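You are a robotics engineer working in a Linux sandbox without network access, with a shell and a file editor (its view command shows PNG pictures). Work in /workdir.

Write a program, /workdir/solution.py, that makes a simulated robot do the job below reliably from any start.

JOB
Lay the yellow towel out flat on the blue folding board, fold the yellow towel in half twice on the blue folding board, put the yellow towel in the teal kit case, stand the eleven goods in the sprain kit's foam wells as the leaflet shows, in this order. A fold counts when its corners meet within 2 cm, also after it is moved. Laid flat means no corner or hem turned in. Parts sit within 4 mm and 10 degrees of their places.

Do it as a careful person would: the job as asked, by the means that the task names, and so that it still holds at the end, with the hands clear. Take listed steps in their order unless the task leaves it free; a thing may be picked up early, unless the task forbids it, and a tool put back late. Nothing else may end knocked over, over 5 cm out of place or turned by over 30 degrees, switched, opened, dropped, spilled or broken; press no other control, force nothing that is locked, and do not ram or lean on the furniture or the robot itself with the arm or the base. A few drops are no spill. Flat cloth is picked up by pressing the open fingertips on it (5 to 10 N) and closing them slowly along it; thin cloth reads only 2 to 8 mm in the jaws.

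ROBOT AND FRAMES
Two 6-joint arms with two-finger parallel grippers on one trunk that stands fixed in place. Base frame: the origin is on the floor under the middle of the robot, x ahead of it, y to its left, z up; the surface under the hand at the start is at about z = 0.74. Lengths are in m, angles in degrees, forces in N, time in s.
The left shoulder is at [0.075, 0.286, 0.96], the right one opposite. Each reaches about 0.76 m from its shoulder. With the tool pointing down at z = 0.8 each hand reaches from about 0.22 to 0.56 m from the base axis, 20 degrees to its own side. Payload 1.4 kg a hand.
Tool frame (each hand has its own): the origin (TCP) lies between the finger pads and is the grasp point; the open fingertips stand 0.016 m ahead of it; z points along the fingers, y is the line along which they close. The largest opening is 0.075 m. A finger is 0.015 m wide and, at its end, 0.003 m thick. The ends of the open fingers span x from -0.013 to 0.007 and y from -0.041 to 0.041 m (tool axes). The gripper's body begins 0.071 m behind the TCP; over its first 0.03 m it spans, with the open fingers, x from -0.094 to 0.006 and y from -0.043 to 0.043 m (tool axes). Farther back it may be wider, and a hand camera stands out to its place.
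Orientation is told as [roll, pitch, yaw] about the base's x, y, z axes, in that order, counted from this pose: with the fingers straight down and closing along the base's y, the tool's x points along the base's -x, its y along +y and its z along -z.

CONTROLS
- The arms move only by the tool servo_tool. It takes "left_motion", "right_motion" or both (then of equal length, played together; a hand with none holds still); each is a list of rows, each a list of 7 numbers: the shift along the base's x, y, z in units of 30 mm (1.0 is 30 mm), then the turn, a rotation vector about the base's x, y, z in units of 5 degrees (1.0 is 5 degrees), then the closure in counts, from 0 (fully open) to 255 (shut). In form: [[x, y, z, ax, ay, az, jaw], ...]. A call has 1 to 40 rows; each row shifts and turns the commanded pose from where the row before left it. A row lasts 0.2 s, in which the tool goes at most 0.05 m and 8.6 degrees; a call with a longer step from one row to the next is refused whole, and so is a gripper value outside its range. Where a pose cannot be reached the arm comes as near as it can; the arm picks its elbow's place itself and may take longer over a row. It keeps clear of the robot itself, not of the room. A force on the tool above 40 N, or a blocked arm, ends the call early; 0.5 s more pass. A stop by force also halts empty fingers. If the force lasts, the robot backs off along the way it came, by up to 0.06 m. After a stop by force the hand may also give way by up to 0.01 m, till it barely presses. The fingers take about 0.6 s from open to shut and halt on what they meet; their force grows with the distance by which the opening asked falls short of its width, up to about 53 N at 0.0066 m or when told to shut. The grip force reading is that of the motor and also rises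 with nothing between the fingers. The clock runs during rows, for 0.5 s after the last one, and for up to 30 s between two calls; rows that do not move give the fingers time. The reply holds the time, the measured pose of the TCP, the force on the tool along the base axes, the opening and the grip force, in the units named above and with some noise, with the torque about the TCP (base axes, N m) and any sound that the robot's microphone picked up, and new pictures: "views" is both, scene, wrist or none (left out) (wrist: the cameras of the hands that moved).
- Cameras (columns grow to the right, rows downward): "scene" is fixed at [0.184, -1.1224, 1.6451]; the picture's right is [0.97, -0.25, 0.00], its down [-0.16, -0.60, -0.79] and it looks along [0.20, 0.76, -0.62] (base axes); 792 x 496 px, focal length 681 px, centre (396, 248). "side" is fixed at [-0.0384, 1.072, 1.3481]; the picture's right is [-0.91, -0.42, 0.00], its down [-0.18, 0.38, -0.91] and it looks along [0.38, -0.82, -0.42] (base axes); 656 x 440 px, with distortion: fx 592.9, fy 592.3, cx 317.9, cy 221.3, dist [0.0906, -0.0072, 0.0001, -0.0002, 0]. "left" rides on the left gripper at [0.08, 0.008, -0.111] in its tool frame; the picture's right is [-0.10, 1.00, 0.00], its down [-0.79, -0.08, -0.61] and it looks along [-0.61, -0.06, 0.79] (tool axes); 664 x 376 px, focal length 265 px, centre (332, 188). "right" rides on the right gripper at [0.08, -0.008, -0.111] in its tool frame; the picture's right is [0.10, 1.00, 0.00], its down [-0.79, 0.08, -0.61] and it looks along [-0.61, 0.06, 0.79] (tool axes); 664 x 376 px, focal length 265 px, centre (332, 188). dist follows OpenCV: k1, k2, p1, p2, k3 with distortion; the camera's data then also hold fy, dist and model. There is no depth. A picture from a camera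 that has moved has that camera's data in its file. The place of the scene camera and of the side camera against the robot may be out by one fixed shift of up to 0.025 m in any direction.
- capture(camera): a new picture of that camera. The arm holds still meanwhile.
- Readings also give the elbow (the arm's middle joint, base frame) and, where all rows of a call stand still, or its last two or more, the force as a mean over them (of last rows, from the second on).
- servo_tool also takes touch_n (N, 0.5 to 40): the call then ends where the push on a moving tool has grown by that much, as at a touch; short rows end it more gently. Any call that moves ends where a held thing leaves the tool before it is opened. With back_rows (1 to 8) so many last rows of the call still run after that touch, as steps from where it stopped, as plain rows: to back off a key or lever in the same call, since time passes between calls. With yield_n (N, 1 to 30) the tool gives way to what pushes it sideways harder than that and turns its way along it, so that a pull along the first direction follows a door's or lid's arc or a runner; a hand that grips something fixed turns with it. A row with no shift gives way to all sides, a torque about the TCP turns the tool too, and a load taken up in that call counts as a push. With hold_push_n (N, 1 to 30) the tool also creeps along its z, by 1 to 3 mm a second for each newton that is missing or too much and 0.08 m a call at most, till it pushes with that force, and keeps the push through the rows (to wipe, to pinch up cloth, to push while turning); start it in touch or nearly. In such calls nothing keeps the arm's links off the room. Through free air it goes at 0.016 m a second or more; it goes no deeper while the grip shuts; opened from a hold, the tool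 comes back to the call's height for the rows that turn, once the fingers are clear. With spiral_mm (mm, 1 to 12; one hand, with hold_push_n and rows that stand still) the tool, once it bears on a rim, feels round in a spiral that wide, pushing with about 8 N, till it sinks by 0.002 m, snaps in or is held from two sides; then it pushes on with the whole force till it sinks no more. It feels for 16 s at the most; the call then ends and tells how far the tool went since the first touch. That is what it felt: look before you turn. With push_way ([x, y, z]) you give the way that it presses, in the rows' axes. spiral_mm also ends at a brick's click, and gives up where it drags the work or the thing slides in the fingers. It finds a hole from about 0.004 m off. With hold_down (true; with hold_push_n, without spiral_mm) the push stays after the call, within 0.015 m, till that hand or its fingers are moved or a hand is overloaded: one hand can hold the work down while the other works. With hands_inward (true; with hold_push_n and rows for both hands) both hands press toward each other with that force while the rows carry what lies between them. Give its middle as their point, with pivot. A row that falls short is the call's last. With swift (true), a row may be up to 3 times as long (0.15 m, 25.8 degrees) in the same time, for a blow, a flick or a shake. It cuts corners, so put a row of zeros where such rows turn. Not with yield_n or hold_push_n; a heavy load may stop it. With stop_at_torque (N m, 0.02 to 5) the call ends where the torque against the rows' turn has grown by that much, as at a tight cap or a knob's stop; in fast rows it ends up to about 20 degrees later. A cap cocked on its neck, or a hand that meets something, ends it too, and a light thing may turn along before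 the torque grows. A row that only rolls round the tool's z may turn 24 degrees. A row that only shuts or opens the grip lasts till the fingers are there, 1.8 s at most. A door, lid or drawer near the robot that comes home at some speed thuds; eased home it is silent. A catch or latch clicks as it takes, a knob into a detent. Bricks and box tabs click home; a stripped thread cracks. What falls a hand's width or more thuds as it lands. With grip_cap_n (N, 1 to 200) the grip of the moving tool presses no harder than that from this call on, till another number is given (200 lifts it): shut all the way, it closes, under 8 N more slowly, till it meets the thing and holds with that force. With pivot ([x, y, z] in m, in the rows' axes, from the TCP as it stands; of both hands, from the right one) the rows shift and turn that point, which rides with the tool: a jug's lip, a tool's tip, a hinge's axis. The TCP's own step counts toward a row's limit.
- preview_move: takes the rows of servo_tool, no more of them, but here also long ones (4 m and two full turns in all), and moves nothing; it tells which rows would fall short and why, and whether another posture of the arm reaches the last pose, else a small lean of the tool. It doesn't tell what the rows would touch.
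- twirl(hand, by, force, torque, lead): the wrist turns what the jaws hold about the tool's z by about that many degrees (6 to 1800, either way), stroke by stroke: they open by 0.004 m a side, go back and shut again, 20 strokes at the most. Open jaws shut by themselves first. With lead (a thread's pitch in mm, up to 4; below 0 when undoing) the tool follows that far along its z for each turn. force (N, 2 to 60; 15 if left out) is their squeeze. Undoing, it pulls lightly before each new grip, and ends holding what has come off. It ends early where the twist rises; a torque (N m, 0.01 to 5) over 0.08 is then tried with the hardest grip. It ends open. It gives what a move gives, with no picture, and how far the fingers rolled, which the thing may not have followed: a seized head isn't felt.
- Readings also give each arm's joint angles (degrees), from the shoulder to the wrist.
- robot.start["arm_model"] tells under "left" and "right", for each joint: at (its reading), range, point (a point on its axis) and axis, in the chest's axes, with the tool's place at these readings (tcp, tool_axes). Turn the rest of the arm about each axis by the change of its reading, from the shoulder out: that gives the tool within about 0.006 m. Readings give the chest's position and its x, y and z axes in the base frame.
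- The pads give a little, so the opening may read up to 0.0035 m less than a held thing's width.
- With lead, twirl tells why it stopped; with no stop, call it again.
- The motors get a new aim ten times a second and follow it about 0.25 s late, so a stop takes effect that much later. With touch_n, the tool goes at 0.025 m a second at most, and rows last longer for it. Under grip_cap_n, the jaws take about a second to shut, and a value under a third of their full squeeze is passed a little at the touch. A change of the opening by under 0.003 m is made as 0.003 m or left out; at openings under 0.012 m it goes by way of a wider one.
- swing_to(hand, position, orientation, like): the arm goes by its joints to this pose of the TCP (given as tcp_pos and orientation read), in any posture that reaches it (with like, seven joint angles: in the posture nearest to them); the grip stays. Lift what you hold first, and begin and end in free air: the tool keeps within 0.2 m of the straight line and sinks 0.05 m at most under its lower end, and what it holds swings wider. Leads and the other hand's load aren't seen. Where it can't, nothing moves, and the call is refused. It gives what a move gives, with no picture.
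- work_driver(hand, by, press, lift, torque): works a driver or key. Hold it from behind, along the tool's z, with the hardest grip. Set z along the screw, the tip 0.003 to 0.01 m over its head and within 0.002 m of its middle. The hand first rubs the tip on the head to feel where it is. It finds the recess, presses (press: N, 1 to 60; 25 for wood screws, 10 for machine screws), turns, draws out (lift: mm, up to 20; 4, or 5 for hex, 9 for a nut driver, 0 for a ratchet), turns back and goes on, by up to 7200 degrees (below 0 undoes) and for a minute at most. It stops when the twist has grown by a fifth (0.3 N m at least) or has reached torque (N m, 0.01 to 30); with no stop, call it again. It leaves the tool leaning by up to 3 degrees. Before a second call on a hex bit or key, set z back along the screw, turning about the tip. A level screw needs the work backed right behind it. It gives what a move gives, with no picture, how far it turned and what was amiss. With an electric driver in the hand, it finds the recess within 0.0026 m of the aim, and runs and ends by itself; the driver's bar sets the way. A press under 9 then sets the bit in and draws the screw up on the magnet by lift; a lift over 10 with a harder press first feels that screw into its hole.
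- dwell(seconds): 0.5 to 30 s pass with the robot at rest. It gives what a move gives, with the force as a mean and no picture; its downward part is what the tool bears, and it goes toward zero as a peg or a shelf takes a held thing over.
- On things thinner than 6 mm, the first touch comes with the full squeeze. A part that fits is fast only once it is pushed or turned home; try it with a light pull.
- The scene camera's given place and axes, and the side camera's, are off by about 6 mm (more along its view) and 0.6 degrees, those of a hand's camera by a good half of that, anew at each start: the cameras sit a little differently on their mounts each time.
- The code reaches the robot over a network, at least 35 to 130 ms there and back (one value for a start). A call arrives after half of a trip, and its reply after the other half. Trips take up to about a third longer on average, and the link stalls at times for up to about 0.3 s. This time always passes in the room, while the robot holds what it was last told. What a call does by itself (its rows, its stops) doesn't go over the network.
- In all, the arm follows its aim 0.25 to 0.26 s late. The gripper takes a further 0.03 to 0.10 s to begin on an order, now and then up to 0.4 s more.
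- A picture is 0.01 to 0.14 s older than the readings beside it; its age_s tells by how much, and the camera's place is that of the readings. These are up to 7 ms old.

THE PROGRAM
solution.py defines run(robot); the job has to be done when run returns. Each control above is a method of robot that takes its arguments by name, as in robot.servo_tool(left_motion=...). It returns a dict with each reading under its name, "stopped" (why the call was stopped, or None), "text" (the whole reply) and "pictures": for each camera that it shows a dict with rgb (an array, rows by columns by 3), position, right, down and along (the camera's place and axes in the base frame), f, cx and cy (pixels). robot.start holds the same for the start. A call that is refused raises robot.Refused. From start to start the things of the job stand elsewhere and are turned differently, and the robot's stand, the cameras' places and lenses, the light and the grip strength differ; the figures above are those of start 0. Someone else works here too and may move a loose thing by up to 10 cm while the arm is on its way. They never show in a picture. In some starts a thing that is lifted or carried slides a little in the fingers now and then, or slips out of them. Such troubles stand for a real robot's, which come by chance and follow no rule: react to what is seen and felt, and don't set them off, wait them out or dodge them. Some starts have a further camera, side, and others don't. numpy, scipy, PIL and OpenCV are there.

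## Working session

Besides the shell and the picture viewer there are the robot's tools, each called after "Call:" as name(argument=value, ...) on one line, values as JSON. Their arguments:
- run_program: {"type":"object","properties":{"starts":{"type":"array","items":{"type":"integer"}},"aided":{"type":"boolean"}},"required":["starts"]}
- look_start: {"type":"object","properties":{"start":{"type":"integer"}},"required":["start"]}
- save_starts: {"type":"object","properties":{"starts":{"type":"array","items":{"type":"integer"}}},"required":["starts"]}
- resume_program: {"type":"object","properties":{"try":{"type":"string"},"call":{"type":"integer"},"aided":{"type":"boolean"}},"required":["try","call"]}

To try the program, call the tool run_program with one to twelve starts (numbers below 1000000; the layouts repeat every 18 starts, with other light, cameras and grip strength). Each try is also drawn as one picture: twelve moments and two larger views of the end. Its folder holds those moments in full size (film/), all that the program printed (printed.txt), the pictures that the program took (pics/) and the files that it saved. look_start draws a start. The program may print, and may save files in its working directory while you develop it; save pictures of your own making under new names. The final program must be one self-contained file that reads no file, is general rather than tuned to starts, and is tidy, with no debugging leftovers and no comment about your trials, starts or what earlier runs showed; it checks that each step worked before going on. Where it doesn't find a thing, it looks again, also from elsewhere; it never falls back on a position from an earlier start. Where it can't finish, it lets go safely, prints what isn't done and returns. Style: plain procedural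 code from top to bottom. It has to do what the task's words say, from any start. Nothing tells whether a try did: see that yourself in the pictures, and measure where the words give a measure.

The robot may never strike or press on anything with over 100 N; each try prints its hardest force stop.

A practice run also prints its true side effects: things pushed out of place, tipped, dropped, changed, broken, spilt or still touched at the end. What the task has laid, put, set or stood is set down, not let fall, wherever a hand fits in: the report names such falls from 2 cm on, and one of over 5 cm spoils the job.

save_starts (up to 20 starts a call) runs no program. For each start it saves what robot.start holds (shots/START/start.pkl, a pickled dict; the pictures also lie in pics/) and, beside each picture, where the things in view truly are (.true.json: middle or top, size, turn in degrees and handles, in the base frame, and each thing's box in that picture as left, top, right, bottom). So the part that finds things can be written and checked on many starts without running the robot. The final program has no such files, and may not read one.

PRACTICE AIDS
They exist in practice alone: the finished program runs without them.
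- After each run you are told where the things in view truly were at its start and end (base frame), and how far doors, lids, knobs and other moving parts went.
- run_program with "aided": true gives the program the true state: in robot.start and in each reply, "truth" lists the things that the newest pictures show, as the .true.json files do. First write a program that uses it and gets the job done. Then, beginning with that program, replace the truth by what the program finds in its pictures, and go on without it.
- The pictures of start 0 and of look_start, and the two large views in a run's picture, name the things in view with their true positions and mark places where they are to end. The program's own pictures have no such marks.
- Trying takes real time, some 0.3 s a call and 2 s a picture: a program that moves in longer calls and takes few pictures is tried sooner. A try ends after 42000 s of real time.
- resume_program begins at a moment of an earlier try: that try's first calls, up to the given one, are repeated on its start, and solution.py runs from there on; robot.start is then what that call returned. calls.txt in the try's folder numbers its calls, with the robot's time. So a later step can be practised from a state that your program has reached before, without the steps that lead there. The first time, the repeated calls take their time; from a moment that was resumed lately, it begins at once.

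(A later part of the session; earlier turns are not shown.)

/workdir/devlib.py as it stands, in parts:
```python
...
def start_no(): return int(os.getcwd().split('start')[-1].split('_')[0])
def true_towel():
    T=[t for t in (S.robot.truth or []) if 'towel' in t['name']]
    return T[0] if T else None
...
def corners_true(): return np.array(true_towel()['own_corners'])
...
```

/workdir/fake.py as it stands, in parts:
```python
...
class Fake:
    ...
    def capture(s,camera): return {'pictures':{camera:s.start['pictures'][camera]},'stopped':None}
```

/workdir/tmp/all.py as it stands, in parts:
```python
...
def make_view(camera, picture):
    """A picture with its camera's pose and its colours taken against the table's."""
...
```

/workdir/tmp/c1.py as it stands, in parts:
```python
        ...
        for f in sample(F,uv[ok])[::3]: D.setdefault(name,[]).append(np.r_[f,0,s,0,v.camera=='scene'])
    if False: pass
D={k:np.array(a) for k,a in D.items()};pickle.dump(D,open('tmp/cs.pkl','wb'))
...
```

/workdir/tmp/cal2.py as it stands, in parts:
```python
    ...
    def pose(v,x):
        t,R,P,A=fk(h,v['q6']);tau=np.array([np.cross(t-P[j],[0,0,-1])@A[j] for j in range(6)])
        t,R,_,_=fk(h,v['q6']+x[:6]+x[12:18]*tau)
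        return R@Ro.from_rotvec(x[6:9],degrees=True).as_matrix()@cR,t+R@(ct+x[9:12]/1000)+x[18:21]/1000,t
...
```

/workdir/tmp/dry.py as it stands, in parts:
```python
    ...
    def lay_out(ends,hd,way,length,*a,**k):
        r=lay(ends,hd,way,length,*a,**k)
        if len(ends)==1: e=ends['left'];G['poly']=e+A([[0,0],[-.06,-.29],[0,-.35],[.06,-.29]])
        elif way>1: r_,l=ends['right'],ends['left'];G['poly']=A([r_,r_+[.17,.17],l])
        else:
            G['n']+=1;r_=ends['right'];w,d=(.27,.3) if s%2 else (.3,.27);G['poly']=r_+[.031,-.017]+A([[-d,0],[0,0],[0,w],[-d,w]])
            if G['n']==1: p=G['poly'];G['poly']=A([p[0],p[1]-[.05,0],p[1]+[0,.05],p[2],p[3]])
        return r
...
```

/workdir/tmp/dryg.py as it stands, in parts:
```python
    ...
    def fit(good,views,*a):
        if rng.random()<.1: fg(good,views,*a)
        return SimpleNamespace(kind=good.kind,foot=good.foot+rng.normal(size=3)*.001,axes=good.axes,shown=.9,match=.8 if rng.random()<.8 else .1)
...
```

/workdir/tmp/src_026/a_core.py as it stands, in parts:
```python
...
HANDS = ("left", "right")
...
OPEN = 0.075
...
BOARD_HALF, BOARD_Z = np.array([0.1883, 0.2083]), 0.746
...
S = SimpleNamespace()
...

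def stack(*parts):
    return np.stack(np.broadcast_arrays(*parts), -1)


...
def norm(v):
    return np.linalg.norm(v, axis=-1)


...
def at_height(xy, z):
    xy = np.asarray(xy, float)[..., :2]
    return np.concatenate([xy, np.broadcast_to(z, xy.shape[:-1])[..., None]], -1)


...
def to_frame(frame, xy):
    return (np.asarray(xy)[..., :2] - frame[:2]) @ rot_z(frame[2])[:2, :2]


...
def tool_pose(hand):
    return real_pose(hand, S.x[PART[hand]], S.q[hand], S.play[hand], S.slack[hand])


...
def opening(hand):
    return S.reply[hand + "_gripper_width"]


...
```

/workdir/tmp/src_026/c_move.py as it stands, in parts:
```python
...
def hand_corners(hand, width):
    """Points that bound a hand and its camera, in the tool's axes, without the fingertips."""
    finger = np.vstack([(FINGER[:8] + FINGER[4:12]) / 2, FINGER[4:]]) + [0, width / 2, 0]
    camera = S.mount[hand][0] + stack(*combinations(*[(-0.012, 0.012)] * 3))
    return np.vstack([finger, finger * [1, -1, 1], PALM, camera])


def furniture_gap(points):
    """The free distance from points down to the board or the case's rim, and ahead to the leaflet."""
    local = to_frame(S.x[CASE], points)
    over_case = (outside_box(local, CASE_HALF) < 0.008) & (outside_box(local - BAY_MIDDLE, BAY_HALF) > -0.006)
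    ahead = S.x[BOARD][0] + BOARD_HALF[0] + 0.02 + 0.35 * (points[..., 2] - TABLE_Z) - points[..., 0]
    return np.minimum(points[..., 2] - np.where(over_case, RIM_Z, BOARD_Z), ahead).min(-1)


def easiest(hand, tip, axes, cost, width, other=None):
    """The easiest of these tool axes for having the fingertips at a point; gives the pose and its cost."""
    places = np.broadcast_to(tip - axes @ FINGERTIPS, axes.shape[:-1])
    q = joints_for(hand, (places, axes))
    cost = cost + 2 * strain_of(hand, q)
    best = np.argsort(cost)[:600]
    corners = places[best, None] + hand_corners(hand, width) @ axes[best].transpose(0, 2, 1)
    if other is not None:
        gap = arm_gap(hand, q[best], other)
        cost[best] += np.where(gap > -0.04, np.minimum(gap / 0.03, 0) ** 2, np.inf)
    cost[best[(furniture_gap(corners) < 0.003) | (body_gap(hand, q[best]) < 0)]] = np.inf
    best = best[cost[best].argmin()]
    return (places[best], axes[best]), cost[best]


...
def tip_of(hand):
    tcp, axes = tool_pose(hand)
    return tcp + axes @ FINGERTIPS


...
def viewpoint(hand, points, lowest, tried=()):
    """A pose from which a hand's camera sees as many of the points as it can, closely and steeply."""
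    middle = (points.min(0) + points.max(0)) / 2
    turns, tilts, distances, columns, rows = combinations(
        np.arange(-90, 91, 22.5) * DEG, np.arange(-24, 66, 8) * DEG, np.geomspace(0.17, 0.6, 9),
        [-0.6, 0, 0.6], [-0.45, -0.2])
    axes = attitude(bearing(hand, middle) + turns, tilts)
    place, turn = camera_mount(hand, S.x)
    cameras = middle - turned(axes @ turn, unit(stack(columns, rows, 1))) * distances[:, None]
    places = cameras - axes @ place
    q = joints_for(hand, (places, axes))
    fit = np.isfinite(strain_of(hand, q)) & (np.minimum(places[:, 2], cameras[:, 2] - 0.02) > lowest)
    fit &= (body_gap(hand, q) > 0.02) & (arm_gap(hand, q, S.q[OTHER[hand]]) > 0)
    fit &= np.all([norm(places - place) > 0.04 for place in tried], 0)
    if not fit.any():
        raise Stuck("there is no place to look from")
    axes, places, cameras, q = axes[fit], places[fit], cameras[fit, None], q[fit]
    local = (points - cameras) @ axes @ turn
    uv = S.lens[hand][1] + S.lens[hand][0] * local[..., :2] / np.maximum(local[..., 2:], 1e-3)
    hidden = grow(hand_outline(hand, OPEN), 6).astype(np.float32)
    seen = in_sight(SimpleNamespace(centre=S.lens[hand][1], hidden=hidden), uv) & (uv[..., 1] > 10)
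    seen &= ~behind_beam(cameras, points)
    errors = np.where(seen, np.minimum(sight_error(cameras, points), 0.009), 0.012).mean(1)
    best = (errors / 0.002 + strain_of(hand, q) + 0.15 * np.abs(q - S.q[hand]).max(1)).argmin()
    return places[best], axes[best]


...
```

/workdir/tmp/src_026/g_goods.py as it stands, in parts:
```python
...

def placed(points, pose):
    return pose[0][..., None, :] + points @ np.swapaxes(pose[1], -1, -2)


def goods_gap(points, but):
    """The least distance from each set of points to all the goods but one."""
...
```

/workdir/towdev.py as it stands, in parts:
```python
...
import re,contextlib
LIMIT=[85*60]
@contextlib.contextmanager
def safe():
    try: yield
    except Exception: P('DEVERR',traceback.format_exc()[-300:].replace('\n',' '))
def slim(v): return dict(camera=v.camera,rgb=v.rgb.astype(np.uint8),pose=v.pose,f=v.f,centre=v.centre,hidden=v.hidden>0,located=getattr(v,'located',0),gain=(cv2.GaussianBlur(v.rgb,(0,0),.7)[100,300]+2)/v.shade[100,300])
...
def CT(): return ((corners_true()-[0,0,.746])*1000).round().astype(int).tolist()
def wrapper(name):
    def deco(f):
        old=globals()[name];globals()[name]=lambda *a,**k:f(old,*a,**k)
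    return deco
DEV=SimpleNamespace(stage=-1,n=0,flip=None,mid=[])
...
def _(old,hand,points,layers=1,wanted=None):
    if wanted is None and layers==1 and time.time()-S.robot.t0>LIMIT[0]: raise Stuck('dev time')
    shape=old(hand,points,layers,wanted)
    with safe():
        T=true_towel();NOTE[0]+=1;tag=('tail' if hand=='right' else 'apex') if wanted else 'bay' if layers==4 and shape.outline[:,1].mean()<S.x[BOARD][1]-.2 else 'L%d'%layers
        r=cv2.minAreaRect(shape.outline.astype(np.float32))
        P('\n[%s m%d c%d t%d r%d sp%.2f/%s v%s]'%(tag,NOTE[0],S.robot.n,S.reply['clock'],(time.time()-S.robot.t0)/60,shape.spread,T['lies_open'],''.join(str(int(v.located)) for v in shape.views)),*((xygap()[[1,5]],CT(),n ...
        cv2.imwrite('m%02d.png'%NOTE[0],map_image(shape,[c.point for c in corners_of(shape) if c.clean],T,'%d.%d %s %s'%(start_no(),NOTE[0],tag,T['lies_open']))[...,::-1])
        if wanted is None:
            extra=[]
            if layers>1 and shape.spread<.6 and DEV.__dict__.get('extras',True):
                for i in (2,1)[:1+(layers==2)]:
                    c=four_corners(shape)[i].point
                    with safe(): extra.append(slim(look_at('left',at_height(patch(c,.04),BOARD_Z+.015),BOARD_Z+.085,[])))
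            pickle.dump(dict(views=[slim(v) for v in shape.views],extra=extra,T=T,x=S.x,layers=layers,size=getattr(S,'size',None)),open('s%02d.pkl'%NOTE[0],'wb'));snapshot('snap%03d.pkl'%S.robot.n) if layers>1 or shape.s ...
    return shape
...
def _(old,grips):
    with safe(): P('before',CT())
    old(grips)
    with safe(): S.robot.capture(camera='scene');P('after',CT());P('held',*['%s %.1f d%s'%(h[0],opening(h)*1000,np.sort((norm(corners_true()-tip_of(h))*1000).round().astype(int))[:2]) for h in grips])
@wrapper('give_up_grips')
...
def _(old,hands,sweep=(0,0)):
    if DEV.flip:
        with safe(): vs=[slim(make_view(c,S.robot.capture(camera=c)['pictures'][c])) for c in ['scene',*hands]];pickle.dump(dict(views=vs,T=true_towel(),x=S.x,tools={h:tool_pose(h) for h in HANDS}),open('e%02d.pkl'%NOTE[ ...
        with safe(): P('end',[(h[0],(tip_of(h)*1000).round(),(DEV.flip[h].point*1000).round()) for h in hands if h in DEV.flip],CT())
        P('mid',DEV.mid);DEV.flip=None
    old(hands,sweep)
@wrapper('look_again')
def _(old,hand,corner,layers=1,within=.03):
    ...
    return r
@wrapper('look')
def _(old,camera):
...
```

```bash
cd /workdir && python - <<'E'
def sub(path,a,b):
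    t=open(path).read();assert t.count(a)==1,(a,t.count(a));open(path,'w').write(t.replace(a,b))
sub('src/c_move.py','''    fit &= np.all([norm(places - place) > 0.04 for place in tried], 0)
''','''    fit &= np.all([norm(places - place) > 0.04 for place in tried], 0)
    fit[fit] = furniture_gap(placed(hand_corners(hand, OPEN), (places[fit], axes[fit]))) > 0.025
''')
t=open('src/g_goods.py').read()
blk='''def placed(points, pose):
    return pose[0][..., None, :] + points @ np.swapaxes(pose[1], -1, -2)


'''
assert blk in t;open('src/g_goods.py','w').write(t.replace(blk,''))
sub('src/a_core.py','def stack(*parts):',blk+'def stack(*parts):')
sub('src/c_move.py','corners = places[best, None] + hand_corners(hand, width) @ axes[best].transpose(0, 2, 1)','corners = placed(hand_corners(hand, width), (places[best], axes[best]))')
w='towdev.py'
t=open(w).read()
a=t.index("@wrapper('look_again')");b=t.index("@wrapper('look')")
t=t[:a]+'''@wrapper('corner_in')
def _(old,view,corner,layers=1,within=.03):
    r=old(view,corner,layers,within)
    with safe():
        if DEV.flip: DEV.mid.append((view.camera[0],r and (r.point*1000).round().tolist(),CT()))
    return r
@wrapper('top_corner')
def _(old,view,corner,layers):
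    r=old(view,corner,layers)
    with safe():
        DEV.n+=1;pickle.dump(dict(view=slim(view),T=true_towel(),x=S.x,point=corner.point,axis=corner.axis,layers=layers,top=r),open('h%02d.pkl'%DEV.n,'wb'))
        C=corners_true();C=C[np.argsort(norm(C[:,:2]-corner.point))[:layers]];C=to_frame(np.r_[corner.point,corner.axis],C[np.argsort(C[:,2])])
        P('top h%d'%DEV.n,None if r is None else (r*1000).round(),'true %d'%(norm(C[:,None]-C).max()*1000),(C*1000).round().astype(int).tolist())
    return r
@wrapper('corner_gap')
def _(old,shape,index,layers,lowest=None):
    r=old(shape,index,layers,lowest);P('gap %.1f'%(r*1000));return r
@wrapper('has_reached')
def _(old,stage,shape):
    r=old(stage,shape)
    with safe():
        if stage>0: P('stage',stage,bool(r))
    if stage==3 and r and DEV.__dict__.get('force',0)>0: DEV.force-=1;P('FORCED');return False
    return r
'''+t[b:]
t=t.replace("if layers>1 and shape.spread<.6 and DEV.__dict__.get('extras',True):","if False:")
t=t.replace("vs=[slim(make_view(c,S.robot.capture(camera=c)['pictures'][c])) for c in ['scene',*hands]];pickle.dump(dict(views=vs,T=true_towel(),x=S.x,tools={h:tool_pose(h) for h in HANDS}),open('e%02d.pkl'%NOTE[0],'wb'))","S.robot.capture(camera='scene')")
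t=t.replace('LIMIT=[85*60]','LIMIT=[115*60]')
open(w,'w').write(t)
E
cat > exp27.py <<'E'
# run 027: forced redo from the bay, pick widths, carry heights
DEV.force=1;DEV.carry=None;DEV.carries=0
@wrapper('pick_up')
def _(old,shape):
    with safe():
        if S.lies=='folded':
            DEV.picks=DEV.__dict__.get('picks',0)+1
            w=(.025,.031,.037)[(start_no()+DEV.picks)%3];PICKS['folded']=((.3,.3),.04,w,0);P('FOLDEDPICK',w)
    return old(shape)
@wrapper('put_in_case')
def _(old,shape):
    DEV.carries+=1;DEV.carry=(start_no()+DEV.carries)%2
    try: return old(shape)
    finally: DEV.carry=None
@wrapper('lead')
def _(old,ways,stride=.03):
    if DEV.carry is None: return old(ways,stride)
    for stop in ways['left']:
        z=stop[0][2]-BOARD_Z;tip=at_height(stop[0],BOARD_Z+z+DEV.carry*(.03 if z>.042 else .015 if z>.03 else 0))
        r=old({'left':[(tip,stop[1])]},stride)
        with safe(): S.robot.capture(camera='scene');P('carry',DEV.carry,(tip_of('left')*1000).round().astype(int).tolist(),'%.1f'%(opening('left')*1000),CT())
    return r
@wrapper('stand_goods')
def _(old):
    if start_no()%18==13: old()
@wrapper('pack_towel')
def _(old):
    if start_no()%18!=13: old()
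E
cat > solution.py <<'E'
import sys,os;sys.path.insert(0,'/workdir')
for f in ('lib','devlib','towdev','gooddev','exp27'): exec(open('/workdir/%s.py'%f).read())
job=run
def run(robot):
    try: job(Rec(robot));P('\nDONE')
    except Exception: P(traceback.format_exc()[-500:])
E
cat fake.py | head -60; cat tmp/dryg.py
```

```text
"""dev: kinematic stand-in for the robot to catch code errors; pictures are the start's"""
import sys;sys.path.insert(0,'/workdir')
import pickle,numpy as np
from scipy.spatial.transform import Rotation as Ro
THICK=[.003]
class Fake:
    Refused=RuntimeError
    def __init__(s,n): s.start=pickle.load(open(f'/workdir/shots/{n}/start.pkl','rb'));s.r=dict(s.start);s.r['stopped']=None
    def servo_tool(s,**kw):
        r=dict(s.r);r['pictures']={};r['text']=''
        for h in('left','right'):
            for row in kw.get(h+'_motion',[]):
                r[h+'_tcp_pos']=list(np.array(r[h+'_tcp_pos'])+np.array(row[:3])*.03)
                r[h+'_orientation']=list((Ro.from_rotvec(np.array(row[3:6])*5,degrees=True)*Ro.from_euler('xyz',r[h+'_orientation'],degrees=True)).as_euler('xyz',degrees=True))
                r[h+'_gripper_width']=max(THICK[0],.075*(1-row[6]/255))
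        for h in('left','right'):
            if h+'_motion' in kw and 'hold_push_n' in kw: r[h+'_tcp_pos'][2]+=.02
        r['clock']+=.5+.2*len(kw.get('left_motion') or kw['right_motion']);s.r=r;return r
    def capture(s,camera): return {'pictures':{camera:s.start['pictures'][camera]},'stopped':None}
import sys,os,numpy as np,cv2,time;sys.path.insert(0,'/workdir')
import fake,dev
from types import SimpleNamespace
for s in map(int,sys.argv[1:]):
    os.makedirs(f'/workdir/tmp/runs/000_start{s}',exist_ok=True);os.chdir(f'/workdir/tmp/runs/000_start{s}')
    M={'__name__':'m'};exec(compile(open('/workdir/solution.py').read(),'solution.py','exec'),M);S=M['S']
    f=fake.Fake(s);T=f.start['truth']=dev.truth(s);rng=np.random.default_rng(s)
    M['locate']=lambda v:setattr(v,'located',1) or setattr(v,'case_seen',rng.random()<.9)
    G=[SimpleNamespace(kind=k,foot=np.array(t['centre'])-M['GOODS'][k][1]/2*M['UP'],axes=M['rot_z']((t['yaw']+90)*M['DEG']),well=None,shifted=False,match=.8,distance=.2) for t in T for k in [t['name'].split()[-1]] if k in M['GOODS']]
    real=M['see_goods']
    def see(view,fallen=()):
        keep=[SimpleNamespace(**vars(g)) for g in S.goods];old=S.goods;S.goods=keep
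        if rng.random()<.1: real(view,fallen)
        S.goods=old+[g for g in G if not any(g is h for h in old) and rng.random()<.7]
    M['see_goods']=see
    fg=M['fit_good']
    def fit(good,views,*a):
        if rng.random()<.1: fg(good,views,*a)
        return SimpleNamespace(kind=good.kind,foot=good.foot+rng.normal(size=3)*.001,axes=good.axes,shown=.9,match=.8 if rng.random()<.8 else .1)
    M['fit_good']=fit
    tk=M['take']
    def take(p): fake.THICK[0]=float(M['width_of'](p.good.kind,p.take));tk(p)
    M['take']=take
    M['rows_for'].__globals__['JOINT_FRICTION'][:]=1e-6
    M['pack_towel']=lambda:0;t0=time.time();M['run'](f);print(open('dev.txt').read()[-2500:],time.time()-t0)
```

```bash
cd /workdir && sed -i 's/(.27,.3) if s%2 else (.3,.27)/(.278,.298) if s%2 else (.298,.278)/' tmp/dry.py && (timeout 500 python tmp/dry.py 0 & timeout 500 python tmp/dry.py 3; wait) ; grep -E "top|gap|stage|FORCED|FOLDED|carry|DEVERR" tmp/runs/000_start3/dev.txt | cut -c1-110 | head -40
```

```text
3 429 28 [L1 t7 [tail t32 [apex t9 [L1 t20t9 [L1 t18t9 [L2 t9 [L4 t13 [bay t7 [tail t32 [apex t9 [L1 t20t9 [L2 t9 [L4 t13 [bay DONE 
0 462 30 [L1 t7 [tail t9 [apex t9 [L1 t9t9 [L1 t9t9 [L2 t21 [L4 t13 [bay t29 [tail t9 [apex t9 [L1 t9t9 [L2 t23 [L4 t13 [bay DONE 
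top h1 [0. 0.] true 0 [[-538, -441], [-538, -441]]
gap 0.0
top h2 [0. 1.] true 0 [[165, -534], [165, -534]]
gap 1.0
stage 1 True
top h3 [-1.  0.] true 0 [[-531, -437], [-531, -437], [-531, -437], [-531, -437]]
gap 5.3
stage 2 True
carry 0 [225, 198, 785] 14.0 [[0, 0, -746], [0, 0, -746], [0, 0, -746], [0, 0, -746]]
carry 0 [230, 133, 801] 14.0 [[0, 0, -746], [0, 0, -746], [0, 0, -746], [0, 0, -746]]
carry 0 [232, 67, 799] 14.0 [[0, 0, -746], [0, 0, -746], [0, 0, -746], [0, 0, -746]]
carry 0 [232, 24, 784] 14.0 [[0, 0, -746], [0, 0, -746], [0, 0, -746], [0, 0, -746]]
carry 0 [230, 2, 773] 14.0 [[0, 0, -746], [0, 0, -746], [0, 0, -746], [0, 0, -746]]
top h4 [0. 1.] true 0 [[-333, -81], [-333, -81], [-333, -81], [-333, -81]]
gap 1.0
stage 3 True
FORCED
stage 2 False
FOLDEDPICK 0.031
top h5 [1. 0.] true 0 [[-536, -454], [-536, -454]]
gap 1.0
top h6 [1. 1.] true 0 [[179, -535], [179, -535]]
gap 1.4
stage 1 True
top h7 [0. 6.] true 0 [[-542, -451], [-542, -451], [-542, -451], [-542, -451]]
gap 12.2
stage 2 True
carry 1 [224, 195, 815] 14.0 [[0, 0, -746], [0, 0, -746], [0, 0, -746], [0, 0, -746]]
carry 1 [229, 129, 831] 14.0 [[0, 0, -746], [0, 0, -746], [0, 0, -746], [0, 0, -746]]
carry 1 [231, 65, 829] 14.0 [[0, 0, -746], [0, 0, -746], [0, 0, -746], [0, 0, -746]]
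carry 1 [233, 17, 799] 14.0 [[0, 0, -746], [0, 0, -746], [0, 0, -746], [0, 0, -746]]
carry 1 [230, 1, 773] 14.0 [[0, 0, -746], [0, 0, -746], [0, 0, -746], [0, 0, -746]]
top h8 [0. 1.] true 0 [[-333, -81], [-333, -81], [-333, -81], [-333, -81]]
gap 1.0
stage 3 True
```

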